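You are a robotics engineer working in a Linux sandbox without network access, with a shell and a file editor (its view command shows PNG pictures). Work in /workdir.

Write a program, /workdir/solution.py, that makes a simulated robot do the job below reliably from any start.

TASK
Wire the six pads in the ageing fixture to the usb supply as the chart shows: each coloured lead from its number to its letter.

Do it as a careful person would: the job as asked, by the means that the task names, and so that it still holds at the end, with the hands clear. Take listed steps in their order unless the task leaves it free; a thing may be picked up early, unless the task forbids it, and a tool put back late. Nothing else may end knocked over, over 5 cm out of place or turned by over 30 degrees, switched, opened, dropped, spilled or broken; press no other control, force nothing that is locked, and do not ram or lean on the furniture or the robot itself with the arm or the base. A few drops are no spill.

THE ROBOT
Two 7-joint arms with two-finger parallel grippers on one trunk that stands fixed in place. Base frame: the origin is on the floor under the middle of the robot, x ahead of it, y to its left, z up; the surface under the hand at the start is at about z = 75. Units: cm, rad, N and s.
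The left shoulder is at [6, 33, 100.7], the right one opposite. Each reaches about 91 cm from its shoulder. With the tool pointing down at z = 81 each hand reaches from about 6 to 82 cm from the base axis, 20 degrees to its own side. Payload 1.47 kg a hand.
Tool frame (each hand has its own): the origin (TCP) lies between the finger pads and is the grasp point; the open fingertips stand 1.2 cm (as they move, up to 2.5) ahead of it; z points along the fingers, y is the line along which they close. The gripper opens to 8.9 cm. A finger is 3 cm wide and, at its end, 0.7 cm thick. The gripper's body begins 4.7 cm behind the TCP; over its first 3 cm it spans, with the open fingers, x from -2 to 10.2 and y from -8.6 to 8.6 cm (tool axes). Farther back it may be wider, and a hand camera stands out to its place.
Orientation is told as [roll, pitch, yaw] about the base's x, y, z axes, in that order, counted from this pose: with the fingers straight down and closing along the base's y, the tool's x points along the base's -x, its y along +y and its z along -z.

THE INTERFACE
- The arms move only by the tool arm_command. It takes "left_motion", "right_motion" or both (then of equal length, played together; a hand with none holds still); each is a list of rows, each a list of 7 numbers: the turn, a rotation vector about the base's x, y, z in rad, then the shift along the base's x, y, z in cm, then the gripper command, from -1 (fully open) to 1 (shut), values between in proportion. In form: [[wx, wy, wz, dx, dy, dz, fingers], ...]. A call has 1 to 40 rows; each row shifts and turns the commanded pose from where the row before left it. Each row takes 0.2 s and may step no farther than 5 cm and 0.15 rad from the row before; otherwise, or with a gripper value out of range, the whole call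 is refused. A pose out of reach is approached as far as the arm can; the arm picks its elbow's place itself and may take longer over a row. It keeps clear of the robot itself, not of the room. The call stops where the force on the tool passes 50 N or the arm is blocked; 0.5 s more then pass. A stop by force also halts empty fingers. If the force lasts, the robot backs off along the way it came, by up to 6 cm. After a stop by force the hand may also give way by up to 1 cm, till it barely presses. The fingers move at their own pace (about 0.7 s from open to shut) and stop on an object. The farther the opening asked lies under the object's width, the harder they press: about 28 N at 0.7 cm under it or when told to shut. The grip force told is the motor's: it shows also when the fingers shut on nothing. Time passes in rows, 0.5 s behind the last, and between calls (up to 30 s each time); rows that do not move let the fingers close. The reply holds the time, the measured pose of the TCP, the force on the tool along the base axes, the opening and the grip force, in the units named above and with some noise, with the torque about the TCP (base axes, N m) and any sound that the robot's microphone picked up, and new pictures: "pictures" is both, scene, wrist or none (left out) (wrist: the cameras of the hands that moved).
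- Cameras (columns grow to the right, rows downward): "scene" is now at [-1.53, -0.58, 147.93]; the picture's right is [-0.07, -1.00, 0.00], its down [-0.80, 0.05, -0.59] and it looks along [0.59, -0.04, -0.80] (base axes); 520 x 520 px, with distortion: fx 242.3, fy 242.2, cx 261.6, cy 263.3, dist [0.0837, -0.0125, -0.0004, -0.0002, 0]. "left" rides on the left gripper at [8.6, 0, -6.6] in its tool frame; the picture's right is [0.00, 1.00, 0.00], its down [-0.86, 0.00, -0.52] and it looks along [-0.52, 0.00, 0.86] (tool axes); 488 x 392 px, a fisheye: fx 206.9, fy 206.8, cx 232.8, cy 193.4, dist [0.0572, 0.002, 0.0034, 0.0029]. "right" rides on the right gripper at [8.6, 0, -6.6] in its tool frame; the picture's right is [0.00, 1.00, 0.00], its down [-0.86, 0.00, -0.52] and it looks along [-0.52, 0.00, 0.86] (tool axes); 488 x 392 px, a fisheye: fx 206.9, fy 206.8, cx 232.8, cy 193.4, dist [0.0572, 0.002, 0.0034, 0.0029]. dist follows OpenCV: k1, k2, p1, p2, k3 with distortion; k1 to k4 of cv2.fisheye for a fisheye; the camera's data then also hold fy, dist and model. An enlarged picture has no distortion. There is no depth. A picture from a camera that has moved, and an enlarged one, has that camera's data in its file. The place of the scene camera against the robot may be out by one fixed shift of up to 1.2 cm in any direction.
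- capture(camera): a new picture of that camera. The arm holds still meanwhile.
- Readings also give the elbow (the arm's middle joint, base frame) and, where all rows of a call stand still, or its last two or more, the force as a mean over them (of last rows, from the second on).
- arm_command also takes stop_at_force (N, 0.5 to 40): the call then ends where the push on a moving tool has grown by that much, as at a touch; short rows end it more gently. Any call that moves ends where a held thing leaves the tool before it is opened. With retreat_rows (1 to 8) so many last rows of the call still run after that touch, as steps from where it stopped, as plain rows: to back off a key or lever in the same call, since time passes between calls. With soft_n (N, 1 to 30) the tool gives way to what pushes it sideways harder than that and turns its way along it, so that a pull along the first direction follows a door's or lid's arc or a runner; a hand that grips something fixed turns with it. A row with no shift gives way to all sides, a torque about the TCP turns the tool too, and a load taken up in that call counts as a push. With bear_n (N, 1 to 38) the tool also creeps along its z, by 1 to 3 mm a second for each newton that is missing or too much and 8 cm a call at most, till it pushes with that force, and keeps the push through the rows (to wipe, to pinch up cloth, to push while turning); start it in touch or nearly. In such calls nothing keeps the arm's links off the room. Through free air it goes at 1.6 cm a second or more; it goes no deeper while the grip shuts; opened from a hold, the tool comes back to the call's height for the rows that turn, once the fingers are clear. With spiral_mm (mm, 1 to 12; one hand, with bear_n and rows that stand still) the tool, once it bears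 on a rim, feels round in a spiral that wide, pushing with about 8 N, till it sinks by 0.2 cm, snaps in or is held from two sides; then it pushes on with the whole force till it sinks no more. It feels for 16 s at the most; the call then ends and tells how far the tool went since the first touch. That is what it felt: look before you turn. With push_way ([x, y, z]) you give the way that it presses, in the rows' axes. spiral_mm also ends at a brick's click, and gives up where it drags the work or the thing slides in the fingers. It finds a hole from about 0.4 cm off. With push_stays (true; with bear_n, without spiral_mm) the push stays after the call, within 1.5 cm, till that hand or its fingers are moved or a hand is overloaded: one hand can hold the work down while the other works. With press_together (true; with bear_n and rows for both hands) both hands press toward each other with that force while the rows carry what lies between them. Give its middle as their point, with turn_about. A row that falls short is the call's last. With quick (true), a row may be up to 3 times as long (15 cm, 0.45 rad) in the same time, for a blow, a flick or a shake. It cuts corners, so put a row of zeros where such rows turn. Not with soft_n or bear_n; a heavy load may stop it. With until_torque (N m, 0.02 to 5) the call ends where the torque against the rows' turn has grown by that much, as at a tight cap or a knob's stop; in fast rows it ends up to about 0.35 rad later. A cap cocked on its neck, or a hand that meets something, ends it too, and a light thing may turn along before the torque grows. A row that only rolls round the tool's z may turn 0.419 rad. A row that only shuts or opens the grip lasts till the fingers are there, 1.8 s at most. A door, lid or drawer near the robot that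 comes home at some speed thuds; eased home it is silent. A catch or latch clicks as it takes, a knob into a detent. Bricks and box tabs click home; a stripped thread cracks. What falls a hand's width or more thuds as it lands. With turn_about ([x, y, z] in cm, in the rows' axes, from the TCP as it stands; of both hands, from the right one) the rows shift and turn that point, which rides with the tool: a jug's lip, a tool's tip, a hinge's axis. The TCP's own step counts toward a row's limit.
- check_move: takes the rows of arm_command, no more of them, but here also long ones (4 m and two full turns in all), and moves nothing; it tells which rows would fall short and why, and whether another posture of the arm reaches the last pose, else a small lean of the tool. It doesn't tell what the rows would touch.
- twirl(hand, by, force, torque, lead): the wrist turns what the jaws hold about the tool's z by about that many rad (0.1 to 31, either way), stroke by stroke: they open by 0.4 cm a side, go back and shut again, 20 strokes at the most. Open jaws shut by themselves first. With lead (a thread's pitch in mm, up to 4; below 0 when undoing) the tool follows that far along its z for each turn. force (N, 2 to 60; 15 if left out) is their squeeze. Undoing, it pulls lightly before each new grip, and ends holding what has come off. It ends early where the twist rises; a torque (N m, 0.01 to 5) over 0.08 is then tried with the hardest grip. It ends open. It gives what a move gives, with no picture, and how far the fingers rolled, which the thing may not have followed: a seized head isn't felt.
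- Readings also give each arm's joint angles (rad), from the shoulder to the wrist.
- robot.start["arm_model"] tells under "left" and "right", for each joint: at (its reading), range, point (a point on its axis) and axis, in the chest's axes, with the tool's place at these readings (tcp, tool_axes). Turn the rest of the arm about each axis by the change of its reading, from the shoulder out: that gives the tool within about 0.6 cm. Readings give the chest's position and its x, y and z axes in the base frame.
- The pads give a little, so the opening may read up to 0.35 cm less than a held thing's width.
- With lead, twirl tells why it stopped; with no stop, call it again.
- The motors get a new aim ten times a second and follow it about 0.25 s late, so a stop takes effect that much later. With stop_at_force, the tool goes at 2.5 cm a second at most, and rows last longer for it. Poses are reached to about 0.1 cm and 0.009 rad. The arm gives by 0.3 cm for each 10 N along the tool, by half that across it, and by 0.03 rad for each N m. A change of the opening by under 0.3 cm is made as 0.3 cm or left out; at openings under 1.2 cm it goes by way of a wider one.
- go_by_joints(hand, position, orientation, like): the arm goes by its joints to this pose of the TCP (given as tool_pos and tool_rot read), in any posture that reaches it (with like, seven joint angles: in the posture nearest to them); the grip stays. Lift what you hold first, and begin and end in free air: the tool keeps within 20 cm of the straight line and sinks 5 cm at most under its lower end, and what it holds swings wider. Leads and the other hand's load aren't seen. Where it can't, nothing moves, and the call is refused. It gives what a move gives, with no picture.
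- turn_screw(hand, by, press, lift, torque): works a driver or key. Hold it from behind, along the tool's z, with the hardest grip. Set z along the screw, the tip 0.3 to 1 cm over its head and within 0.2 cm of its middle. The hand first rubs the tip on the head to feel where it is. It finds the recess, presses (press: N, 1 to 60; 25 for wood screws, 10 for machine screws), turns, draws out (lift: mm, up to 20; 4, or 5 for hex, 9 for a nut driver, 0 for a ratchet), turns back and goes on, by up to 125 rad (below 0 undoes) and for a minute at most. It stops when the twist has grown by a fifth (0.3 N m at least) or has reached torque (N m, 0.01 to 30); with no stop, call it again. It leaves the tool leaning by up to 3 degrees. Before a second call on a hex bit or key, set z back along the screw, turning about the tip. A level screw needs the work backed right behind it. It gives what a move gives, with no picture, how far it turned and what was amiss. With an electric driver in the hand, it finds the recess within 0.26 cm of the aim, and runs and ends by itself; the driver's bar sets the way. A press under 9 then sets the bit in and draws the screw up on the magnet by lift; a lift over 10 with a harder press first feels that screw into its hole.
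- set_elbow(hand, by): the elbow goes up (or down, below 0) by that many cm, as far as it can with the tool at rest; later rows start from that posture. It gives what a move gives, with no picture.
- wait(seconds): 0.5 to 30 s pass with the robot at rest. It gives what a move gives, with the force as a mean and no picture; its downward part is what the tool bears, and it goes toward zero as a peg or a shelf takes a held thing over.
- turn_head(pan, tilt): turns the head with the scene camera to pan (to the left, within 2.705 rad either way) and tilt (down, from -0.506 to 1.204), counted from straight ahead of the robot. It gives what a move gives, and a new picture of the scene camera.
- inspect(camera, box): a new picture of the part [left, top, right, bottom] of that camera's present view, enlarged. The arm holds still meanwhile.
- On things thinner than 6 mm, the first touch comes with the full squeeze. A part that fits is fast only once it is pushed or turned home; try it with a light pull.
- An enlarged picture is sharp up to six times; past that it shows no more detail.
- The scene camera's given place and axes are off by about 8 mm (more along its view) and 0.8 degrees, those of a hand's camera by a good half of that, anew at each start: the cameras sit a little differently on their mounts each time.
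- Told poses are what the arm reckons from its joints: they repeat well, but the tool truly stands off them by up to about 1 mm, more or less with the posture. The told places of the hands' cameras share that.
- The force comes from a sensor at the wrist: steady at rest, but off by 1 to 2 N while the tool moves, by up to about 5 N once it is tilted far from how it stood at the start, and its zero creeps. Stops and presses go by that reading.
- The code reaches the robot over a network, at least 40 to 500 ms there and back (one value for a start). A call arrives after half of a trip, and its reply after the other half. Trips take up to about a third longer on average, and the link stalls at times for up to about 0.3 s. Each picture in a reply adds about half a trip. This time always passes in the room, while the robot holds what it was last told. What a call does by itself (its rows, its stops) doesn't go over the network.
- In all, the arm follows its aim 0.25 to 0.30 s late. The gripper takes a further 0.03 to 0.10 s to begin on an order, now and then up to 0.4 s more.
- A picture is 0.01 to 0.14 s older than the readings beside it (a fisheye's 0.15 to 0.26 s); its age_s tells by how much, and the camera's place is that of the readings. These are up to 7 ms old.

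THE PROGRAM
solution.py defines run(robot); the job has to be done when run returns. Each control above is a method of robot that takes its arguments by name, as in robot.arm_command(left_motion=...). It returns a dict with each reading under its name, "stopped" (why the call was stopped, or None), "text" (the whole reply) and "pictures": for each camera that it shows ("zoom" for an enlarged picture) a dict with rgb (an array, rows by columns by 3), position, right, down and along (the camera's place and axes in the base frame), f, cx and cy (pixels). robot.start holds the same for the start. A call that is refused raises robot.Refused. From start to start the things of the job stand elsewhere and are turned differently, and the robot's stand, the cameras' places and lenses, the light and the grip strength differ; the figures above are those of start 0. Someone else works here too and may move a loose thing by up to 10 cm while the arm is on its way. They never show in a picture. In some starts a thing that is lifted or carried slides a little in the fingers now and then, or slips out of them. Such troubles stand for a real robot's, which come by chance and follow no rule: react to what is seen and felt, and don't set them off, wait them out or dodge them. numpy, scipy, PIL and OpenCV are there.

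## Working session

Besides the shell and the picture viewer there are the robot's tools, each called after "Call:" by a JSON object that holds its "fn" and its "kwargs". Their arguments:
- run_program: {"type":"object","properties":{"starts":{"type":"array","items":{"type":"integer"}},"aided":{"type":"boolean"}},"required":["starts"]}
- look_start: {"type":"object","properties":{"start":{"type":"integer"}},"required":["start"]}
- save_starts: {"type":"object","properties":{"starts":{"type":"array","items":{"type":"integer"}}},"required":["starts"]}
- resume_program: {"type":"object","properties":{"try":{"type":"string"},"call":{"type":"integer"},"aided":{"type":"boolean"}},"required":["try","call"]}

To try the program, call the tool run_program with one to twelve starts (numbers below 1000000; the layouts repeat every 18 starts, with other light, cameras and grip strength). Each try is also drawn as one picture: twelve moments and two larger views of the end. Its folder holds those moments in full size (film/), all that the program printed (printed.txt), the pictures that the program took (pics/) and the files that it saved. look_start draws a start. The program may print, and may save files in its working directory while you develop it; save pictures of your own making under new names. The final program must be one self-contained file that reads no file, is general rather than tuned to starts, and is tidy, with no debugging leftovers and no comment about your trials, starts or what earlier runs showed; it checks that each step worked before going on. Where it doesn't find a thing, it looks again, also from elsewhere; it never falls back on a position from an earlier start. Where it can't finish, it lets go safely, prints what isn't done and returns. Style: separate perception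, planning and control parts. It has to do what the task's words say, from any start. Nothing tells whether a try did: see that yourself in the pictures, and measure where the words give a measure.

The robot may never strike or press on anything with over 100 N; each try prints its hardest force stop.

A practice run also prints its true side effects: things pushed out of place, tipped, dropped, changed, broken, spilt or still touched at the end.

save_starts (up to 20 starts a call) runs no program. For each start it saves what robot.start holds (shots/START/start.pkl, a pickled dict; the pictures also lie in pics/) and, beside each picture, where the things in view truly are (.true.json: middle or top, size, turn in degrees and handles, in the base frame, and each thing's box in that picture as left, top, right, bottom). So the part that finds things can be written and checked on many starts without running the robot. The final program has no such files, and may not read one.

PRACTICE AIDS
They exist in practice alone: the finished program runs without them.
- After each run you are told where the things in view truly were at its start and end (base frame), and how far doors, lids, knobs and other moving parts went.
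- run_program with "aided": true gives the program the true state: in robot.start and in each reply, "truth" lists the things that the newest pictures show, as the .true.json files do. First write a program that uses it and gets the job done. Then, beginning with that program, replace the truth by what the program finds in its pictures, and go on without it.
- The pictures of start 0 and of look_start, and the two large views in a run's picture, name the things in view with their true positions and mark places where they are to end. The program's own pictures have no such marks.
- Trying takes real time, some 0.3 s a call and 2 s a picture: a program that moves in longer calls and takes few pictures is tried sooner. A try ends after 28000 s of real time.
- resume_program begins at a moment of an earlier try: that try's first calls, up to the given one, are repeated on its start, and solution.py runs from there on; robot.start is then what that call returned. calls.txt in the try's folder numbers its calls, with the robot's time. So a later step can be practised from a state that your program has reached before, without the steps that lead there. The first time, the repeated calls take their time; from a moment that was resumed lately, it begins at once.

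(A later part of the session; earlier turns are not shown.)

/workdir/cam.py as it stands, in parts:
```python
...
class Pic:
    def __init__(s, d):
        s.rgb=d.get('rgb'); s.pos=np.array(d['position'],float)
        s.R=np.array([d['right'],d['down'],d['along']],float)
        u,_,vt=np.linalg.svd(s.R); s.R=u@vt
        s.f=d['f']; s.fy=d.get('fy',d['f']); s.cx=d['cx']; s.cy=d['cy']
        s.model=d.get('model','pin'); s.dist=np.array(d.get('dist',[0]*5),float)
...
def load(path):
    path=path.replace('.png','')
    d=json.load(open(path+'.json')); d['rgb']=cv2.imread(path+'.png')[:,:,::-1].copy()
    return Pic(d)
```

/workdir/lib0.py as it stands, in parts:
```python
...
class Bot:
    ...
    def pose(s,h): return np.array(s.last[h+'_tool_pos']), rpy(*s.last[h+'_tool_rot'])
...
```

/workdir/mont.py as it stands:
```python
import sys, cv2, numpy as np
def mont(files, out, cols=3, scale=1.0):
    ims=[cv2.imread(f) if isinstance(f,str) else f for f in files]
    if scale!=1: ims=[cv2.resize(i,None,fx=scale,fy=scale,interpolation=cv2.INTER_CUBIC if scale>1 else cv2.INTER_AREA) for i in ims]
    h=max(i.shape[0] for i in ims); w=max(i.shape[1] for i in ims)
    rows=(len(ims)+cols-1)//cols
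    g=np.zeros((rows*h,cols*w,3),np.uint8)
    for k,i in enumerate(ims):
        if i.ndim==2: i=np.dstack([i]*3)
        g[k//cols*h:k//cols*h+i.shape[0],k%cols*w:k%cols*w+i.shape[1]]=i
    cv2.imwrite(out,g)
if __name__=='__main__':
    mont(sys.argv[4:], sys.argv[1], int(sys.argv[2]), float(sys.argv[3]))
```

Call:
{"fn": "run_program", "kwargs": {"starts": [9,10,11,12,13,14,15,16,17]}}

```text
start 9: the program ran to its end; ended at 5 s after 4 calls; force stops 0; side effects: none; picture: runs/008_start9/film.png
truly, at the start (base frame, cm): red test lead middle [41.9, 28.4, 75.2]; wide red plug middle [37.8, 13.5, 75.4], turned 172.0 degrees; small red plug middle [41.9, 12.9, 75.4], turned 172.0 degrees; yellow test lead middle [23.3, -21.3, 75.0]; wide yellow plug middle [27.1, -6.4, 75.4], turned -22.0 degrees; small yellow plug middle [31.0, -7.9, 75.4], turned -22.0 degrees; blue test lead middle [49.4, -30.9, 75.2]; wide blue plug middle [44.4, -16.3, 75.4], turned 11.0 degrees; small blue plug middle [48.6, -15.5, 75.4], turned 11.0 degrees; white test lead middle [47.7, 24.9, 75.2]; wide white plug middle [45.6, 9.6, 75.4], turned 180.0 degrees; small white plug middle [49.8, 9.5, 75.4], turned 180.0 degrees; black test lead middle [28.7, 26.3, 75.2]; wide black plug middle [25.6, 11.1, 75.4], turned 176.0 degrees; small black plug middle [29.8, 10.8, 75.4], turned 176.0 degrees; orange test lead middle [34.4, -34.1, 75.2]
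truly, at the end (base frame, cm): red test lead middle [41.9, 28.4, 75.2]; wide red plug middle [37.8, 13.5, 75.4], turned 172.0 degrees; small red plug middle [41.9, 12.9, 75.4], turned 172.0 degrees; yellow test lead middle [23.3, -21.3, 75.0]; wide yellow plug middle [27.1, -6.4, 75.4], turned -22.0 degrees; small yellow plug middle [31.0, -7.9, 75.4], turned -22.0 degrees; blue test lead middle [49.4, -30.9, 75.2]; wide blue plug middle [44.4, -16.3, 75.4], turned 11.0 degrees; small blue plug middle [48.6, -15.5, 75.4], turned 11.0 degrees; white test lead middle [47.7, 24.9, 75.2]; wide white plug middle [45.6, 9.6, 75.4], turned 180.0 degrees; small white plug middle [49.8, 9.5, 75.4], turned 180.0 degrees; black test lead middle [28.7, 26.3, 75.2]; wide black plug middle [25.6, 11.1, 75.4], turned 176.0 degrees; small black plug middle [29.8, 10.8, 75.4], turned 176.0 degrees; orange test lead middle [34.4, -34.1, 75.2]

start 10: the program ran to its end; ended at 4 s after 4 calls; force stops 0; side effects: none; picture: runs/008_start10/film.png
truly, at the start (base frame, cm): red test lead middle [44.6, 13.8, 75.2]; wide red plug middle [45.1, -1.4, 75.4], turned -172.0 degrees; small red plug middle [49.3, -1.1, 75.4], turned -172.0 degrees; yellow test lead middle [32.5, -25.5, 75.0]; wide yellow plug middle [35.4, -10.4, 75.4], turned -19.0 degrees; small yellow plug middle [39.4, -11.6, 75.4], turned -19.0 degrees; blue test lead middle [57.8, -19.0, 75.2]; wide blue plug middle [55.8, -4.6, 75.4], turned 16.0 degrees; small blue plug middle [59.8, -3.4, 75.4], turned 16.0 degrees; white test lead middle [56.0, 28.5, 75.2]; wide white plug middle [54.6, 13.1, 75.4], turned -177.0 degrees; small white plug middle [58.8, 13.3, 75.4], turned -177.0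 degrees; black test lead middle [36.7, 22.0, 75.2]; wide black plug middle [35.9, 6.3, 75.4], turned 175.0 degrees; small black plug middle [40.0, 7.2, 75.4], turned -177.0 degrees; orange test lead middle [33.7, -15.4, 75.0]
truly, at the end (base frame, cm): red test lead middle [44.6, 13.8, 75.2]; wide red plug middle [45.1, -1.4, 75.4], turned -172.0 degrees; small red plug middle [49.3, -1.1, 75.4], turned -172.0 degrees; yellow test lead middle [32.5, -25.5, 75.0]; wide yellow plug middle [35.4, -10.4, 75.4], turned -19.0 degrees; small yellow plug middle [39.4, -11.6, 75.4], turned -19.0 degrees; blue test lead middle [57.8, -19.0, 75.2]; wide blue plug middle [55.8, -4.6, 75.4], turned 16.0 degrees; small blue plug middle [59.8, -3.4, 75.4], turned 16.0 degrees; white test lead middle [56.0, 28.5, 75.2]; wide white plug middle [54.6, 13.1, 75.4], turned -177.0 degrees; small white plug middle [58.8, 13.3, 75.4], turned -177.0 degrees; black test lead middle [36.7, 22.0, 75.2]; wide black plug middle [35.9, 6.3, 75.4], turned 175.0 degrees; small black plug middle [40.0, 7.2, 75.4], turned -177.0 degrees; orange test lead middle [33.7, -15.4, 75.0]

start 11: the program ran to its end; ended at 4 s after 4 calls; force stops 0; side effects: none; picture: runs/008_start11/film.png
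truly, at the start (base frame, cm): red test lead middle [37.2, 25.6, 75.2]; wide red plug middle [41.3, 10.8, 75.4], turned -157.0 degrees; small red plug middle [45.2, 12.4, 75.4], turned -157.0 degrees; yellow test lead middle [33.6, -13.9, 75.2]; wide yellow plug middle [30.2, 1.2, 75.4], turned 6.0 degrees; small yellow plug middle [34.4, 1.5, 75.4], turned 5.0 degrees; blue test lead middle [52.1, -17.0, 75.2]; wide blue plug middle [48.9, -2.7, 75.4], turned 20.0 degrees; small blue plug middle [52.8, -1.2, 75.4], turned 20.0 degrees; white test lead middle [49.1, 21.4, 75.2]; wide white plug middle [49.5, 5.9, 75.4], turned -171.0 degrees; small white plug middle [53.6, 6.5, 75.4], turned -171.0 degrees; black test lead middle [25.2, 25.1, 71.9]; wide black plug middle [31.2, 11.9, 75.5], turned -146.0 degrees; small black plug middle [34.5, 14.4, 75.5], turned -144.0 degrees; orange test lead middle [36.4, -21.7, 75.3]
truly, at the end (base frame, cm): red test lead middle [37.2, 25.6, 75.2]; wide red plug middle [41.3, 10.8, 75.4], turned -157.0 degrees; small red plug middle [45.2, 12.4, 75.4], turned -157.0 degrees; yellow test lead middle [33.6, -13.9, 75.2]; wide yellow plug middle [30.2, 1.2, 75.4], turned 6.0 degrees; small yellow plug middle [34.4, 1.5, 75.4], turned 5.0 degrees; blue test lead middle [52.1, -17.0, 75.2]; wide blue plug middle [48.9, -2.7, 75.4], turned 20.0 degrees; small blue plug middle [52.8, -1.2, 75.4], turned 20.0 degrees; white test lead middle [49.1, 21.4, 75.2]; wide white plug middle [49.5, 5.9, 75.4], turned -171.0 degrees; small white plug middle [53.6, 6.5, 75.4], turned -171.0 degrees; black test lead middle [25.2, 25.1, 71.9]; wide black plug middle [31.2, 11.9, 75.5], turned -146.0 degrees; small black plug middle [34.5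, 14.4, 75.5], turned -144.0 degrees; orange test lead middle [36.4, -21.7, 75.3]

start 12: the program ran to its end; ended at 5 s after 4 calls; force stops 0; side effects: none; picture: runs/008_start12/film.png
truly, at the start (base frame, cm): red test lead middle [38.4, 17.5, 75.2]; wide red plug middle [39.7, 2.1, 75.4], turned -168.0 degrees; small red plug middle [43.8, 3.0, 75.4], turned -168.0 degrees; yellow test lead middle [26.3, -14.4, 75.2]; wide yellow plug middle [28.0, 1.0, 75.4], turned -14.0 degrees; small yellow plug middle [32.1, 0.0, 75.4], turned -14.0 degrees; blue test lead middle [47.6, -21.6, 75.2]; wide blue plug middle [44.9, -7.6, 75.4], turned 24.0 degrees; small blue plug middle [48.8, -5.9, 75.4], turned 24.0 degrees; white test lead middle [47.8, 29.8, 75.2]; wide white plug middle [46.0, 15.8, 75.4], turned 158.0 degrees; small white plug middle [49.9, 14.2, 75.4], turned 158.0 degrees; black test lead middle [28.5, 39.6, 75.2]; wide black plug middle [29.0, 24.1, 75.4], turned -170.0 degrees; small black plug middle [33.1, 24.8, 75.4], turned -170.0 degrees; orange test lead middle [37.5, -21.8, 75.2]
truly, at the end (base frame, cm): red test lead middle [38.4, 17.5, 75.2]; wide red plug middle [39.7, 2.1, 75.4], turned -168.0 degrees; small red plug middle [43.8, 3.0, 75.4], turned -168.0 degrees; yellow test lead middle [26.3, -14.4, 75.2]; wide yellow plug middle [28.0, 1.0, 75.4], turned -14.0 degrees; small yellow plug middle [32.1, 0.0, 75.4], turned -14.0 degrees; blue test lead middle [47.6, -21.6, 75.2]; wide blue plug middle [44.9, -7.6, 75.4], turned 24.0 degrees; small blue plug middle [48.8, -5.9, 75.4], turned 24.0 degrees; white test lead middle [47.8, 29.8, 75.2]; wide white plug middle [46.0, 15.8, 75.4],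 turned 158.0 degrees; small white plug middle [49.9, 14.2, 75.4], turned 158.0 degrees; black test lead middle [28.5, 39.6, 75.2]; wide black plug middle [29.0, 24.1, 75.4], turned -170.0 degrees; small black plug middle [33.1, 24.8, 75.4], turned -170.0 degrees; orange test lead middle [37.5, -21.8, 75.2]

start 13: the program ran to its end; ended at 5 s after 4 calls; force stops 0; side effects: none; picture: runs/008_start13/film.png
truly, at the start (base frame, cm): red test lead middle [48.7, 16.1, 75.2]; wide red plug middle [49.8, 0.6, 75.4], turned -168.0 degrees; small red plug middle [53.9, 1.5, 75.4], turned -168.0 degrees; yellow test lead middle [36.5, -41.5, 73.9]; wide yellow plug middle [42.1, -27.3, 75.5], turned -30.0 degrees; small yellow plug middle [45.7, -29.4, 75.4], turned -30.0 degrees; blue test lead middle [63.9, -43.4, 75.3]; wide blue plug middle [59.3, -29.2, 75.4], turned 17.0 degrees; small blue plug middle [63.3, -27.9, 75.4], turned 17.0 degrees; white test lead middle [60.4, 2.5, 75.2]; wide white plug middle [60.2, -13.3, 75.4], turned -157.0 degrees; small white plug middle [64.1, -11.7, 75.4], turned -157.0 degrees; black test lead middle [46.4, 3.1, 75.2]; wide black plug middle [46.0, -11.1, 75.4], turned 164.0 degrees; small black plug middle [50.0, -12.3, 75.4], turned 164.0 degrees; orange test lead middle [60.6, -35.4, 75.2]
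truly, at the end (base frame, cm): red test lead middle [48.7, 16.1, 75.2]; wide red plug middle [49.8, 0.6, 75.4], turned -168.0 degrees; small red plug middle [53.9, 1.5, 75.4], turned -168.0 degrees; yellow test lead middle [36.5, -41.5, 73.9]; wide yellow plug middle [42.1, -27.3, 75.5], turned -30.0 degrees; small yellow plug middle [45.7, -29.4, 75.4], turned -30.0 degrees; blue test lead middle [63.9, -43.4, 75.3]; wide blue plug middle [59.3, -29.2, 75.4], turned 17.0 degrees; small blue plug middle [63.3, -27.9, 75.4], turned 17.0 degrees; white test lead middle [60.4, 2.5, 75.2]; wide white plug middle [60.2, -13.3, 75.4], turned -157.0 degrees; small white plug middle [64.1, -11.7, 75.4], turned -157.0 degrees; black test lead middle [46.4, 3.1, 75.2]; wide black plug middle [46.0, -11.1, 75.4], turned 164.0 degrees; small black plug middle [50.0, -12.3, 75.4], turned 164.0 degrees; orange test lead middle [60.6, -35.4, 75.2]

start 14: the program ran to its end; ended at 5 s after 4 calls; force stops 0; side effects: none; picture: runs/008_start14/film.png
truly, at the start (base frame, cm): red test lead middle [46.3, 24.2, 75.2]; wide red plug middle [45.4, 8.8, 75.4], turned -175.0 degrees; small red plug middle [49.6, 9.1, 75.4], turned -175.0 degrees; yellow test lead middle [41.2, -25.9, 75.2]; wide yellow plug middle [42.6, -10.9, 75.4], turned -7.0 degrees; small yellow plug middle [46.8, -11.4, 75.4], turned -7.0 degrees; blue test lead middle [49.9, -39.4, 75.3]; wide blue plug middle [54.8, -24.9, 75.4], turned -23.0 degrees; small blue plug middle [58.6, -26.5, 75.4], turned -27.0 degrees; white test lead middle [53.8, 12.6, 75.2]; wide white plug middle [55.4, -2.8, 75.4], turned -166.0 degrees; small white plug middle [59.5, -1.9, 75.4], turned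 -166.0 degrees; black test lead middle [38.9, 19.9, 75.2]; wide black plug middle [37.9, 4.4, 75.4], turned -176.0 degrees; small black plug middle [42.1, 4.7, 75.4], turned -176.0 degrees; orange test lead middle [48.4, -33.7, 75.3]
truly, at the end (base frame, cm): red test lead middle [46.3, 24.2, 75.2]; wide red plug middle [45.4, 8.8, 75.4], turned -175.0 degrees; small red plug middle [49.6, 9.1, 75.4], turned -175.0 degrees; yellow test lead middle [41.2, -25.9, 75.2]; wide yellow plug middle [42.6, -10.9, 75.4], turned -7.0 degrees; small yellow plug middle [46.8, -11.4, 75.4], turned -7.0 degrees; blue test lead middle [49.9, -39.4, 75.3]; wide blue plug middle [54.8, -24.9, 75.4], turned -23.0 degrees; small blue plug middle [58.6, -26.5, 75.4], turned -27.0 degrees; white test lead middle [53.8, 12.6, 75.2]; wide white plug middle [55.4, -2.8, 75.4], turned -166.0 degrees; small white plug middle [59.5, -1.9, 75.4], turned -166.0 degrees; black test lead middle [38.9, 19.9, 75.2]; wide black plug middle [37.9, 4.4, 75.4], turned -176.0 degrees; small black plug middle [42.1, 4.7, 75.4], turned -176.0 degrees; orange test lead middle [48.4, -33.7, 75.3]

start 15: the program ran to its end; ended at 5 s after 4 calls; force stops 0; side effects: none; picture: runs/008_start15/film.png
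truly, at the start (base frame, cm): red test lead middle [50.3, 8.5, 75.3]; wide red plug middle [43.5, -5.1, 75.4], turned 161.0 degrees; small red plug middle [47.4, -6.5, 75.4], turned 161.0 degrees; yellow test lead middle [41.0, -22.9, 75.2]; wide yellow plug middle [34.9, -8.6, 75.4], turned 16.0 degrees; small yellow plug middle [39.0, -7.6, 75.4], turned 16.0 degrees; blue test lead middle [54.1, -33.0, 75.2]; wide blue plug middle [50.9, -17.9, 75.4], turned 4.0 degrees; small blue plug middle [55.1, -17.6, 75.4], turned 4.0 degrees; white test lead middle [44.5, 22.2, 75.2]; wide white plug middle [49.5, 7.5, 75.4], turned -153.0 degrees; small white plug middle [53.3, 9.4, 75.4], turned -153.0 degrees; black test lead middle [31.5, 26.6, 75.2]; wide black plug middle [31.1, 11.1, 75.4], turned -174.0 degrees; small black plug middle [35.3, 11.5, 75.4], turned -174.0 degrees; orange test lead middle [39.6, -34.1, 75.3]
truly, at the end (base frame, cm): red test lead middle [50.3, 8.5, 75.3]; wide red plug middle [43.5, -5.1, 75.4], turned 161.0 degrees; small red plug middle [47.4, -6.5, 75.4], turned 161.0 degrees; yellow test lead middle [41.0, -22.9, 75.2]; wide yellow plug middle [34.9, -8.6, 75.4], turned 16.0 degrees; small yellow plug middle [39.0, -7.6, 75.4], turned 16.0 degrees; blue test lead middle [54.1, -33.0, 75.2]; wide blue plug middle [50.9, -17.9, 75.4], turned 4.0 degrees; small blue plug middle [55.1, -17.6, 75.4], turned 4.0 degrees; white test lead middle [44.5, 22.2, 75.2]; wide white plug middle [49.5, 7.5, 75.4], turned -153.0 degrees; small white plug middle [53.3, 9.4, 75.4], turned -153.0 degrees; black test lead middle [31.5, 26.6, 75.2]; wide black plug middle [31.1, 11.1, 75.4], turned -174.0 degrees; small black plug middle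 [35.3, 11.5, 75.4], turned -174.0 degrees; orange test lead middle [39.6, -34.1, 75.3]

start 16: the program ran to its end; ended at 5 s after 4 calls; force stops 0; side effects: none; picture: runs/008_start16/film.png
truly, at the start (base frame, cm): red test lead middle [56.7, -0.1, 75.2]; wide red plug middle [60.3, -13.2, 75.4], turned 178.0 degrees; small red plug middle [64.5, -13.4, 75.4], turned 178.0 degrees; yellow test lead middle [47.2, -23.6, 75.3]; wide yellow plug middle [46.6, -9.1, 75.4], turned 13.0 degrees; small yellow plug middle [50.7, -8.1, 75.4], turned 13.0 degrees; blue test lead middle [64.3, -37.9, 75.2]; wide blue plug middle [58.7, -23.5, 75.4], turned 13.0 degrees; small blue plug middle [62.8, -22.5, 75.4], turned 13.0 degrees; white test lead middle [60.2, 11.8, 75.2]; wide white plug middle [59.8, -3.7, 75.4], turned -174.0 degrees; small white plug middle [63.9, -3.2, 75.4], turned -174.0 degrees; black test lead middle [44.6, 15.8, 75.2]; wide black plug middle [45.1, 0.3, 75.4], turned -170.0 degrees; small black plug middle [49.3, 1.0, 75.4], turned -170.0 degrees; orange test lead middle [44.4, -31.4, 75.2]
truly, at the end (base frame, cm): red test lead middle [56.7, -0.1, 75.2]; wide red plug middle [60.3, -13.2, 75.4], turned 178.0 degrees; small red plug middle [64.5, -13.4, 75.4], turned 178.0 degrees; yellow test lead middle [47.2, -23.6, 75.3]; wide yellow plug middle [46.6, -9.1, 75.4], turned 13.0 degrees; small yellow plug middle [50.7, -8.1, 75.4], turned 13.0 degrees; blue test lead middle [64.3, -37.9, 75.2]; wide blue plug middle [58.7, -23.5, 75.4], turned 13.0 degrees; small blue plug middle [62.8, -22.5, 75.4], turned 13.0 degrees; white test lead middle [60.2, 11.8, 75.2]; wide white plug middle [59.8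, -3.7, 75.4], turned -174.0 degrees; small white plug middle [63.9, -3.2, 75.4], turned -174.0 degrees; black test lead middle [44.6, 15.8, 75.2]; wide black plug middle [45.1, 0.3, 75.4], turned -170.0 degrees; small black plug middle [49.3, 1.0, 75.4], turned -170.0 degrees; orange test lead middle [44.4, -31.4, 75.2]

start 17: the program ran to its end; ended at 4 s after 4 calls; force stops 0; side effects: none; picture: runs/008_start17/film.png
truly, at the start (base frame, cm): red test lead middle [34.8, 26.9, 75.3]; wide red plug middle [41.6, 12.9, 75.4], turned -146.0 degrees; small red plug middle [45.3, 15.6, 75.5], turned -148.0 degrees; yellow test lead middle [40.6, -25.5, 75.4]; wide yellow plug middle [32.1, -13.0, 75.4], turned 19.0 degrees; small yellow plug middle [34.5, -11.1, 75.4], turned 25.0 degrees; blue test lead middle [54.3, -24.2, 75.2]; wide blue plug middle [49.4, -9.5, 75.4], turned 10.0 degrees; small blue plug middle [53.6, -8.7, 75.4], turned 10.0 degrees; white test lead middle [53.8, 20.0, 75.2]; wide white plug middle [50.4, 4.8, 75.4], turned 175.0 degrees; small white plug middle [54.5, 4.5, 75.4], turned 175.0 degrees; black test lead middle [41.9, 27.6, 75.3]; wide black plug middle [32.3, 15.6, 75.5], turned 150.0 degrees; small black plug middle [36.2, 13.0, 75.5], turned 149.0 degrees; orange test lead middle [40.9, -15.8, 75.2]
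truly, at the end (base frame, cm): red test lead middle [34.8, 26.9, 75.3]; wide red plug middle [41.6, 12.9, 75.4], turned -146.0 degrees; small red plug middle [45.3, 15.6, 75.5], turned -148.0 degrees; yellow test lead middle [40.6, -25.5, 75.4]; wide yellow plug middle [32.1, -13.0, 75.4], turned 19.0 degrees; small yellow plug middle [34.5, -11.1, 75.4], turned 25.0 degrees; blue test lead middle [54.3, -24.2, 75.2]; wide blue plug middle [49.4, -9.5, 75.4], turned 10.0 degrees; small blue plug middle [53.6, -8.7, 75.4], turned 10.0 degrees; white test lead middle [53.8, 20.0, 75.2]; wide white plug middle [50.4, 4.8, 75.4], turned 175.0 degrees; small white plug middle [54.5, 4.5, 75.4], turned 175.0 degrees; black test lead middle [41.9, 27.6, 75.3]; wide black plug middle [32.3, 15.6, 75.5], turned 150.0 degrees; small black plug middle [36.2, 13.0, 75.5], turned 149.0 degrees; orange test lead middle [40.9, -15.8, 75.2]
```

```bash
cd /workdir; mkdir -p survey; for i in $(seq 0 17); do d=$(ls -d runs/00[78]_start$i); ln -sfn ../$d/pics survey/$i; done; ls survey/3/; python3 mont.py view/a.png 5 0.8 $(for i in $(seq 0 17); do ls survey/$i/*zoom.png | head -1; done)
```

```text
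000_left.json
000_left.png
000_right.json
000_right.png
000_scene.json
000_scene.png
001_scene.json
001_scene.png
002_zoom.json
002_zoom.png
003_zoom.json
003_zoom.png
004_zoom.json
004_zoom.png
```

View /workdir/view/a.png

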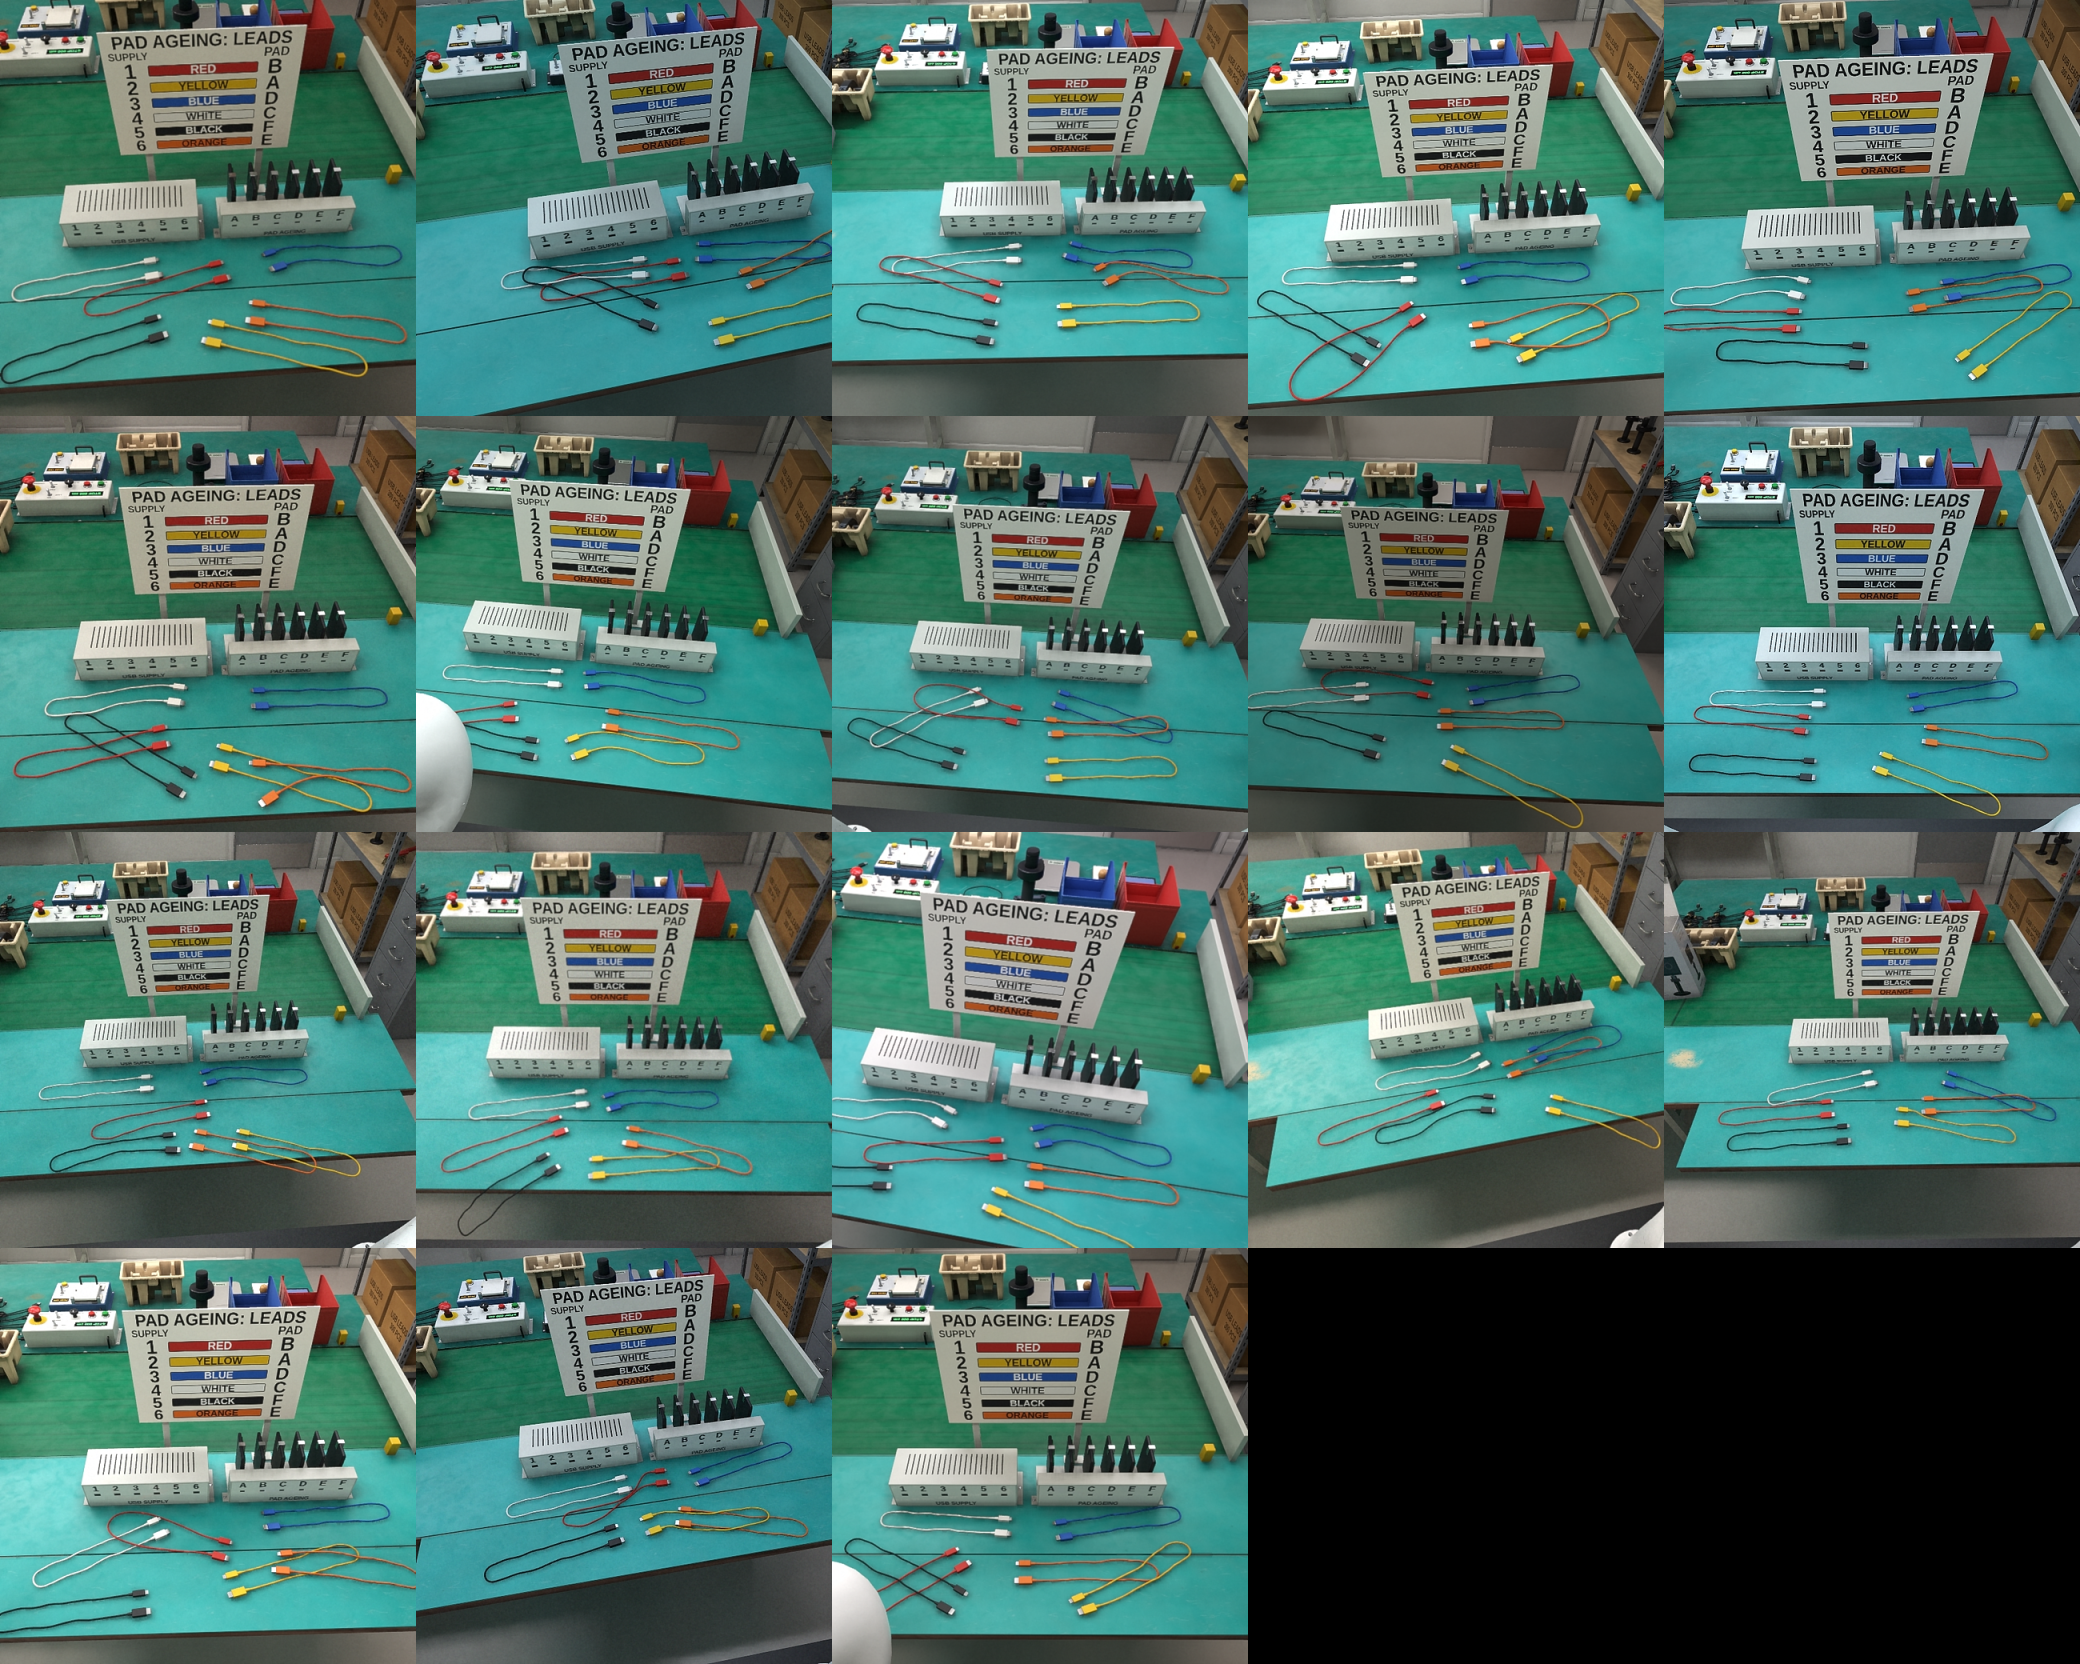

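```bash
cd /workdir; mkdir -p src
cat > src/10_camera.py <<'EOF'
"""Wires six pads to a USB supply as the chart on the bench shows.

Perception finds the socket rows, the chart and the plugs in the pictures.
Planning picks the next plug, the hand and the grip.  Control moves the arms.
Units: cm, rad, N; everything is in the robot's base frame unless noted.
"""
from dataclasses import dataclass, replace
from itertools import combinations

import cv2
import numpy as np
from scipy import ndimage
from scipy.optimize import least_squares, linear_sum_assignment, minimize
from scipy.spatial.transform import Rotation

# =============================================================================
# Sizes of the parts and of the robot
# =============================================================================

TABLE_Z = 75.0
SOCKET_HEIGHT = 4.2       # middle of a socket over the table
SOCKET_PITCH = 4.5
LABEL_HEIGHT = 1.9        # middle of a label over its socket
BOX_WIDTH, BOX_DEPTH, BOX_HEIGHT = 28.0, 11.0, 7.4
CORD = 0.36               # thickness of a lead
COLOURS = ("red", "orange", "yellow", "blue", "white", "black")

FINGERTIP = 2.53          # ahead of the TCP at small openings
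FINGER_WIDTH, FINGER_THICKNESS = 3.0, 0.7
FULL_OPENING = 8.9
CAMERA_MOUNT = np.array([8.6, 0.0, -6.6])
SIDE = {"left": 1, "right": -1}
UP = np.array([0.0, 0.0, 1.0])


@dataclass(frozen=True)
class Kind:
    """Shape of a plug: its body, the metal tip ahead of it, the sleeve behind it."""
    name: str
    length: float
    width: float
    height: float
    tip_length: float
    tip_width: float
    tip_height: float
    sleeve: float = 0.8


WIDE = Kind("wide", 2.8, 1.6, 0.9, 1.05, 1.2, 0.45)
SMALL = Kind("small", 2.5, 1.3, 0.8, 0.7, 0.84, 0.26)


# =============================================================================
# Geometry
# =============================================================================

def heading(yaw):
    return np.array([np.cos(yaw), np.sin(yaw), 0.0])


def across(yaw):
    """The level unit vector to the left of a heading."""
    return np.array([-np.sin(yaw), np.cos(yaw), 0.0])


def wrap(angle):
    return (angle + np.pi) % (2 * np.pi) - np.pi


def tool_axes(roll=0.0, pitch=0.0, yaw=0.0):
    """The tool's axes (columns) for an orientation as the robot tells it."""
    return Rotation.from_euler("xyz", [roll, pitch, yaw]).as_matrix() @ np.diag([-1.0, 1.0, -1.0])


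class View:
    """A picture and its camera; error is the camera's (turn, shift) off its told pose."""

    def __init__(self, picture, error=np.zeros(6)):
        self.picture = picture
        self.rgb = picture["rgb"]
        u, _, vt = np.linalg.svd(np.array([picture[k] for k in ("right", "down", "along")], float))
        told = u @ vt
        self.axes = Rotation.from_rotvec(error[:3]).as_matrix().T @ told
        self.position = np.asarray(picture["position"], float) + error[3:] @ told
        self.focal = np.array([picture["f"], picture.get("fy", picture["f"])], float)
        self.centre = np.array([picture["cx"], picture["cy"]], float)
        self.model = picture.get("model")
        self.dist = np.asarray(picture.get("dist", ()), float)

    def _stretch(self, r2):
        """The lens's radial stretch."""
        k = self.dist if self.model == "fisheye" else self.dist[[0, 1, 4]]
        return 1 + sum(c * r2 ** (i + 1) for i, c in enumerate(k))

    def project(self, points):
        c = (np.asarray(points, float) - self.position) @ self.axes.T
        if self.model == "fisheye":
            r = np.hypot(c[..., :1], c[..., 1:2]) + 1e-12
            xy = c[..., :2] / r * np.arctan2(r, c[..., 2:])
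        else:
            xy = c[..., :2] / np.maximum(c[..., 2:], 1e-3)
        if self.model:
            xy = xy * self._stretch(np.minimum((xy ** 2).sum(-1, keepdims=True), 3.0))
        return xy * self.focal + self.centre

    def rays(self, pixels):
        seen = xy = (np.asarray(pixels, float) - self.centre) / self.focal
        for _ in range(15 if self.model else 0):
            xy = seen / self._stretch((xy ** 2).sum(-1, keepdims=True))
        r = np.hypot(xy[..., :1], xy[..., 1:]) + 1e-12
        angle = r if self.model == "fisheye" else np.arctan(r)
        return np.concatenate([xy / r * np.sin(angle), np.cos(angle)], -1) @ self.axes

    def on_plane(self, pixels, point, normal=UP):
        rays = self.rays(pixels)
        return self.position + rays * ((point - self.position) @ normal / (rays @ normal))[..., None]

    def shows(self, points, margin=2):
        pixels = self.project(points)
        size = np.array(self.rgb.shape[1::-1])
        return ((pixels >= margin) & (pixels <= size - 1 - margin)).all(-1)

    def sample(self, points, image=None):
        """The picture (or an image laid out like it) at a 2-D array of points."""
        pixels = self.project(points).astype(np.float32)
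        return cv2.remap(self.rgb if image is None else image, pixels[..., 0], pixels[..., 1],
                         cv2.INTER_LINEAR, borderMode=cv2.BORDER_REPLICATE)


def patch(centre, right, down, width, height, step):
    """A grid of points on a plane, laid out like a picture."""
    u = np.arange(-width / 2 + step / 2, width / 2, step)
    v = np.arange(-height / 2 + step / 2, height / 2, step)
    return centre + u[None, :, None] * right + v[:, None, None] * down


EOF
cat > src/20_bench.py <<'EOF'
# =============================================================================
# Perception: the socket rows and the chart
# =============================================================================

@dataclass
class Panel:
    """A row of six sockets; yaw is the way in which a plug goes in."""
    centre: np.ndarray
    yaw: float

    def sockets(self):
        return self.centre + np.outer(2.5 - np.arange(6), across(self.yaw)) * SOCKET_PITCH

    def distance(self, points):
        """Level distance of points from the box."""
        d = np.asarray(points) - self.centre
        ahead = np.abs(d @ heading(self.yaw) - BOX_DEPTH / 2) - BOX_DEPTH / 2
        aside = np.abs(d @ across(self.yaw)) - BOX_WIDTH / 2
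        return np.hypot(np.maximum(ahead, 0), np.maximum(aside, 0))


def grey(rgb):
    return rgb.astype(np.float32).mean(-1)


def ink(rgb, size):
    """How much darker than its ground each pixel is (0 to 1), for marks under size pixels."""
    level = cv2.GaussianBlur(grey(rgb), (0, 0), 0.5)
    ground = cv2.morphologyEx(cv2.GaussianBlur(level, (0, 0), 1.0), cv2.MORPH_CLOSE,
                              np.ones((size, size), np.uint8))
    return np.clip(1 - level / (ground + 1), 0, 1)


def blobs(mask, least):
    """The pixels (column, row) of each connected part of a mask."""
    labels, _ = ndimage.label(mask, np.ones((3, 3)))
    found = []
    for i, where in enumerate(ndimage.find_objects(labels), 1):
        rows, columns = np.nonzero(labels[where] == i)
        if len(rows) >= least:
            found.append(np.column_stack([columns + where[1].start, rows + where[0].start]))
    return found


def find_panels(view):
    """The rows of six dark slots in a picture of the head camera, the widest slots first."""
    level = (TABLE_Z + SOCKET_HEIGHT) * UP
    size = int(view.focal[0] / 60) | 1
    darkness = ink(view.rgb, size)
    marks, widths = [], []
    for pixels in blobs(darkness > 0.25, 3):
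        middle = view.on_plane(pixels.mean(0), level)
        ahead = (middle - view.position) * [1, 1, 0]
        if middle[0] < 0 or np.linalg.norm(ahead) > 130:
            continue
        on_face = view.on_plane(pixels, middle, np.array([1.0, 0.0, 0.0]))
        width, height = on_face[:, 1:].std(0) * 12 ** 0.5
        if 0.6 < width < 2.0 and height < min(0.75 * width, 1.1):
            marks.append(middle)
            widths.append(width)
    marks, widths, rows = np.array(marks), np.array(widths), []
    for a, b in combinations(range(len(marks)), 2):
        span = (marks[a] - marks[b]) * np.sign(marks[a][1] - marks[b][1])
        yaw = np.arctan2(-span[0], span[1])
        if abs(np.linalg.norm(span) - 5 * SOCKET_PITCH) > 1.0 or abs(yaw) > 0.8:
            continue
        expected = np.linspace(marks[a], marks[b], 6)
        gaps = np.linalg.norm(expected[:, None] - marks, axis=-1)
        if gaps.min(1).max() < 0.35:
            members = gaps.argmin(1)
            rows.append((widths[members].mean(), Panel(marks[members].mean(0), yaw)))
    return [panel for _, panel in sorted(rows, key=lambda row: -row[0])]


def find_slots(view, panel, reach):
    """The pixels of the middles of the panel's slots, by socket, sought within reach (cm)."""
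    step, found = 0.04, {}
    for index, socket in enumerate(panel.sockets()):
        points = patch(socket, -across(panel.yaw), -UP, 3.0 + 2 * reach, 1.6 + 2 * reach, step)
        sight = socket - view.position
        if not view.shows(socket, 8) or sight @ heading(panel.yaw) < 0.3 * np.linalg.norm(sight):
            continue
        level = cv2.GaussianBlur(grey(view.sample(points)), (0, 0), 1.0)
        ground = cv2.morphologyEx(level, cv2.MORPH_CLOSE, np.ones((31, 31), np.uint8))
        darkness = 1 - level / (ground + 1)
        nearest = reach
        for cells in blobs(darkness > 0.4, 60):
            width, height = cells.std(0) * step * 12 ** 0.5
            filled = len(cells) * step ** 2 / (width * height + 1e-6)
            if not (0.75 < width < 1.6 and 0.2 < height < 0.8 and filled > 0.9):
                continue
            near = np.zeros(level.shape, np.uint8)
            near[cells[:, 1], cells[:, 0]] = 1
            weight = np.clip(darkness - 0.25, 0, 0.3) * cv2.dilate(near, np.ones((5, 5), np.uint8))
            middle = (points * weight[..., None]).sum((0, 1)) / weight.sum()
            if np.linalg.norm(middle - socket) < nearest:
                nearest, found[index] = np.linalg.norm(middle - socket), view.project(middle)
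    return found


def glyph(darkness):
    """A printed sign, centred and scaled to a standard size, as a unit vector."""
    moments = cv2.moments(darkness)
    x, y = moments["m10"] / moments["m00"], moments["m01"] / moments["m00"]
    sx, sy = np.sqrt(np.array([moments["mu20"], moments["mu02"]]) / moments["m00"]) / 7
    shape = cv2.warpAffine(darkness, np.array([[sx, 0, x - 16 * sx], [0, sy, y - 16 * sy]]), (33, 33),
                           flags=cv2.INTER_LINEAR | cv2.WARP_INVERSE_MAP)
    shape = cv2.GaussianBlur(shape, (0, 0), 1.5)
    shape -= shape.mean()
    return shape.ravel() / np.linalg.norm(shape)


def read_labels(view, panel):
    """The signs printed over the panel's sockets."""
    signs = []
    for socket in panel.sockets():
        points = patch(socket + LABEL_HEIGHT * UP, -across(panel.yaw), -UP, 2.8, 2.4, 0.04)
        level = grey(view.sample(points))
        darkness = 1 - level / np.percentile(level, 70)
        signs.append(glyph(np.clip(darkness / darkness.max() - 0.25, 0, 1).astype(np.float32)))
    return np.array(signs)


def name_colour(rgb, paper):
    """The name of a printed colour, seen beside white paper."""
    colour = np.float32(rgb / paper)
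    hue, saturation, value = cv2.cvtColor(colour[None, None], cv2.COLOR_RGB2HSV)[0, 0]
    if value < 0.4:
        return "black"
    if saturation < 0.3:
        return "white"
    hues = {"red": 0, "orange": 22, "yellow": 48, "blue": 220}
    return min(hues, key=lambda name: abs(wrap(np.radians(hue - hues[name]))))


def find_bars(rgb):
    """The left and right ends of the chart's strongly coloured bars, from the top."""
    hue, saturation, value = cv2.split(cv2.cvtColor(rgb, cv2.COLOR_RGB2HSV))
    bars = []
    for pixels in blobs((saturation > 120) & (value > 50) & ((hue < 35) | (hue > 100)), 60):
        middle = pixels.mean(0)
        axis = np.linalg.svd(pixels - middle, full_matrices=False)[2][0]
        axis = axis * np.sign(axis[0])
        along, aside = (pixels - middle) @ axis, (pixels - middle) @ [-axis[1], axis[0]]
        length, thickness = np.ptp(along), np.ptp(aside) + 1
        if 5 < length / thickness < 16 and axis[0] > 0.85 and len(pixels) > 0.5 * length * thickness:
            bars.append((middle + along.min() * axis, middle + along.max() * axis))
    bars, stack = np.array(bars).reshape(-1, 2, 2), np.zeros((0, 2, 2))
    for bar in bars:
        span = bar[1] - bar[0]
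        offsets = (bars - bar) @ np.array([span, [-span[1], span[0]]]).T / (span @ span)
        alike = bars[(np.abs(offsets) < [0.2, 0.9]).all((1, 2))]
        if len(alike) > len(stack):
            stack = alike[np.argsort(alike[:, 0, 1])]
    return stack if len(stack) >= 3 else None


def read_chart(rgb):
    """Each colour's pair of signs (left, right of its bar), or None if the chart isn't clear."""
    bars = find_bars(rgb)
    if bars is None:
        return None
    unit, margin = 300, 150
    drop = unit * np.linalg.norm(bars[-1].mean(0) - bars[0].mean(0)) / np.linalg.norm(bars[:, 1] - bars[:, 0], axis=1).mean()
    top = unit - drop / 2
    corners = np.float32([[margin, top], [margin + unit, top], [margin, top + drop], [margin + unit, top + drop]])
    sheet = cv2.warpPerspective(rgb, cv2.getPerspectiveTransform(np.float32(bars[[0, -1]].reshape(4, 2)), corners),
                                (2 * unit, 2 * unit))
    darkness = ink(sheet, 31)
    columns = []
    for low, high in ((margin - 110, margin - 10), (margin + unit + 10, margin + unit + 110)):
        signs = []
        for pixels in blobs(darkness > 0.35, 60):
            (left, upper), (right, lower) = pixels.min(0), pixels.max(0)
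            if low < left and right < high and 26 < lower - upper < 60 and right - left > 10:
                cut = darkness[max(upper - 2, 0):lower + 3, left - 2:right + 3]
                signs.append(((upper + lower) // 2, glyph(np.clip(cut / cut.max() - 0.25, 0, 1))))
        columns.append([s for s in signs if sum(abs(s[0] - other[0]) < 15 for other in signs) == 1])
    chart = {}
    for row, number in columns[0]:
        for other_row, letter in columns[1]:
            if abs(row - other_row) < 10:
                line = sheet[row - 4:row + 5].astype(np.float32)
                paper = np.median(line[:, margin - 22:margin - 10], (0, 1))
                colour = name_colour(np.median(line[:, margin + 12:margin + 50], (0, 1)), paper)
                if colour in chart:
                    return None
                chart[colour] = (number, letter)
    return chart if len(chart) == 6 else None


def match_signs(signs, labels):
    """For each of the chart's signs the socket that bears it, or None if that is in doubt."""
    likeness = np.array(signs) @ labels.T
    _, order = linear_sum_assignment(-likeness)
    matched = likeness[:, order]
    own = np.diag(matched)
    lead = own[:, None] + own[None, :] - matched - matched.T + np.eye(len(own))
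    return order if own.min() > 0.6 and lead.min() > 0.05 else None


EOF
cat > dev.py <<'EOF'
import json, glob, os, re, cv2, numpy as np
from mont import mont
_src=''.join(open(f).read() for f in sorted(glob.glob('/workdir/src/*.py')))
exec(compile(_src,'solution_all','exec'))
def pic(path):
    path=path.replace('.png','')
    d=json.load(open(path+'.json')); d['rgb']=cv2.imread(path+'.png')[:,:,::-1].copy()
    return d
def truth(i):
    th={}
    for c in ['scene','left','right']:
        for t in json.load(open(f'/workdir/shots/{i}/pics/000_{c}.true.json'))['things']: th[t['name']]=t
    return th
def save(ims,cols=3,scale=1,out='/workdir/view/a.png'):
    mont([np.ascontiguousarray(i[:,:,::-1]) if i.ndim==3 else i for i in ims],out,cols,scale)
EOF
cat > t1.py <<'EOF'
from dev import *
for i in range(18):
    fs=sorted(glob.glob(f'survey/{i}/*zoom.png'))
    v=View(pic(fs[0]))
    ps=find_panels(v)
    ch=read_chart(v.rgb)
    print(i,[(p.centre.round(1)[:2].tolist(),round(np.degrees(p.yaw),1)) for p in ps], None if ch is None else list(ch), end=' ')
    if ch and len(ps)==2:
        for k,p in enumerate(ps):
            lab=read_labels(v,p); sg=[c[k] for c in ch.values()]
            print(match_signs(sg,lab), len(find_slots(v,p,0.6)), end=' ')
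    print()
EOF
python3 t1.py
```

```text
0 [([63.9, 11.7], np.float64(0.4)), ([64.2, -21.1], np.float64(0.5))] None 
1 [([62.5, 0.7], np.float64(-0.8)), ([62.1, -31.9], np.float64(-0.8))] None 
2 [([64.6, 4.6], np.float64(0.6)), ([64.9, -28.7], np.float64(0.3))] None 
3 [([58.9, 10.2], np.float64(0.6)), ([59.2, -22.3], np.float64(0.5))] None 
4 [([54.3, 10.1], np.float64(0.1)), ([54.3, -24.0], np.float64(0.1))] None 
5 [([58.3, 10.0], np.float64(-1.0)), ([57.7, -22.3], np.float64(-1.2))] None 
6 [([58.3, 21.6], np.float64(0.6)), ([58.6, -11.4], np.float64(0.7))] None 
7 [([53.1, 14.7], np.float64(-0.0)), ([52.9, -17.4], np.float64(-0.5))] None 
8 [([56.3, 20.8], np.float64(0.1)), ([56.3, -11.7], np.float64(-0.0))] None 
9 [([51.7, 10.6], np.float64(-0.3)), ([51.5, -21.7], np.float64(-0.3))] None 
10 [([64.8, 15.0], np.float64(-0.4)), ([64.6, -17.8], np.float64(-0.3))] None 
11 [([58.5, 16.4], np.float64(0.5)), ([58.7, -16.8], np.float64(0.4))] None 
12 [([51.2, 19.8], np.float64(0.4)), ([51.4, -12.4], np.float64(0.3))] None 
13 [([70.9, 2.6], np.float64(-0.1)), ([70.8, -30.9], np.float64(-0.2))] None 
14 [([64.4, 5.1], np.float64(0.1)), ([64.5, -28.2], np.float64(0.5))] None 
15 [([57.5, 10.0], np.float64(0.6)), ([57.9, -23.3], np.float64(0.6))] None 
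16 [([70.2, 5.8], np.float64(0.7)), ([70.7, -27.8], np.float64(0.8))] None 
17 [([57.6, 14.7], np.float64(0.1)), ([57.7, -17.4], np.float64(0.2))] None 
```

```bash
cd /workdir; cat > t2.py <<'EOF'
from dev import *
ims=[]
for i in (0,1,8):
    fs=sorted(glob.glob(f'survey/{i}/*zoom.png'))
    rgb=pic(fs[0])['rgb']
    bars=find_bars(rgb); print(None if bars is None else bars.round().tolist())
    unit, margin = 300, 150
    drop = unit * np.linalg.norm(bars[-1].mean(0) - bars[0].mean(0)) / np.linalg.norm(bars[:, 1] - bars[:, 0], axis=1).mean()
    top = unit - drop / 2
    corners = np.float32([[margin, top], [margin + unit, top], [margin, top + drop], [margin + unit, top + drop]])
    sheet = cv2.warpPerspective(rgb, cv2.getPerspectiveTransform(np.float32(bars[[0, -1]].reshape(4, 2)), corners),(2 * unit, 2 * unit))
    ims+= [sheet,((ink(sheet,31)>0.35)*255).astype(np.uint8)]
save(ims,6,0.5)
EOF
python3 t2.py
```

```text
NoneTraceback (most recent call last):
  File "/workdir/t2.py", line 8, in <module>
    drop = unit * np.linalg.norm(bars[-1].mean(0) - bars[0].mean(0)) / np.linalg.norm(bars[:, 1] - bars[:, 0], axis=1).mean()
                                 ~~~~^^^^
TypeError: 'NoneType' object is not subscriptable
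```

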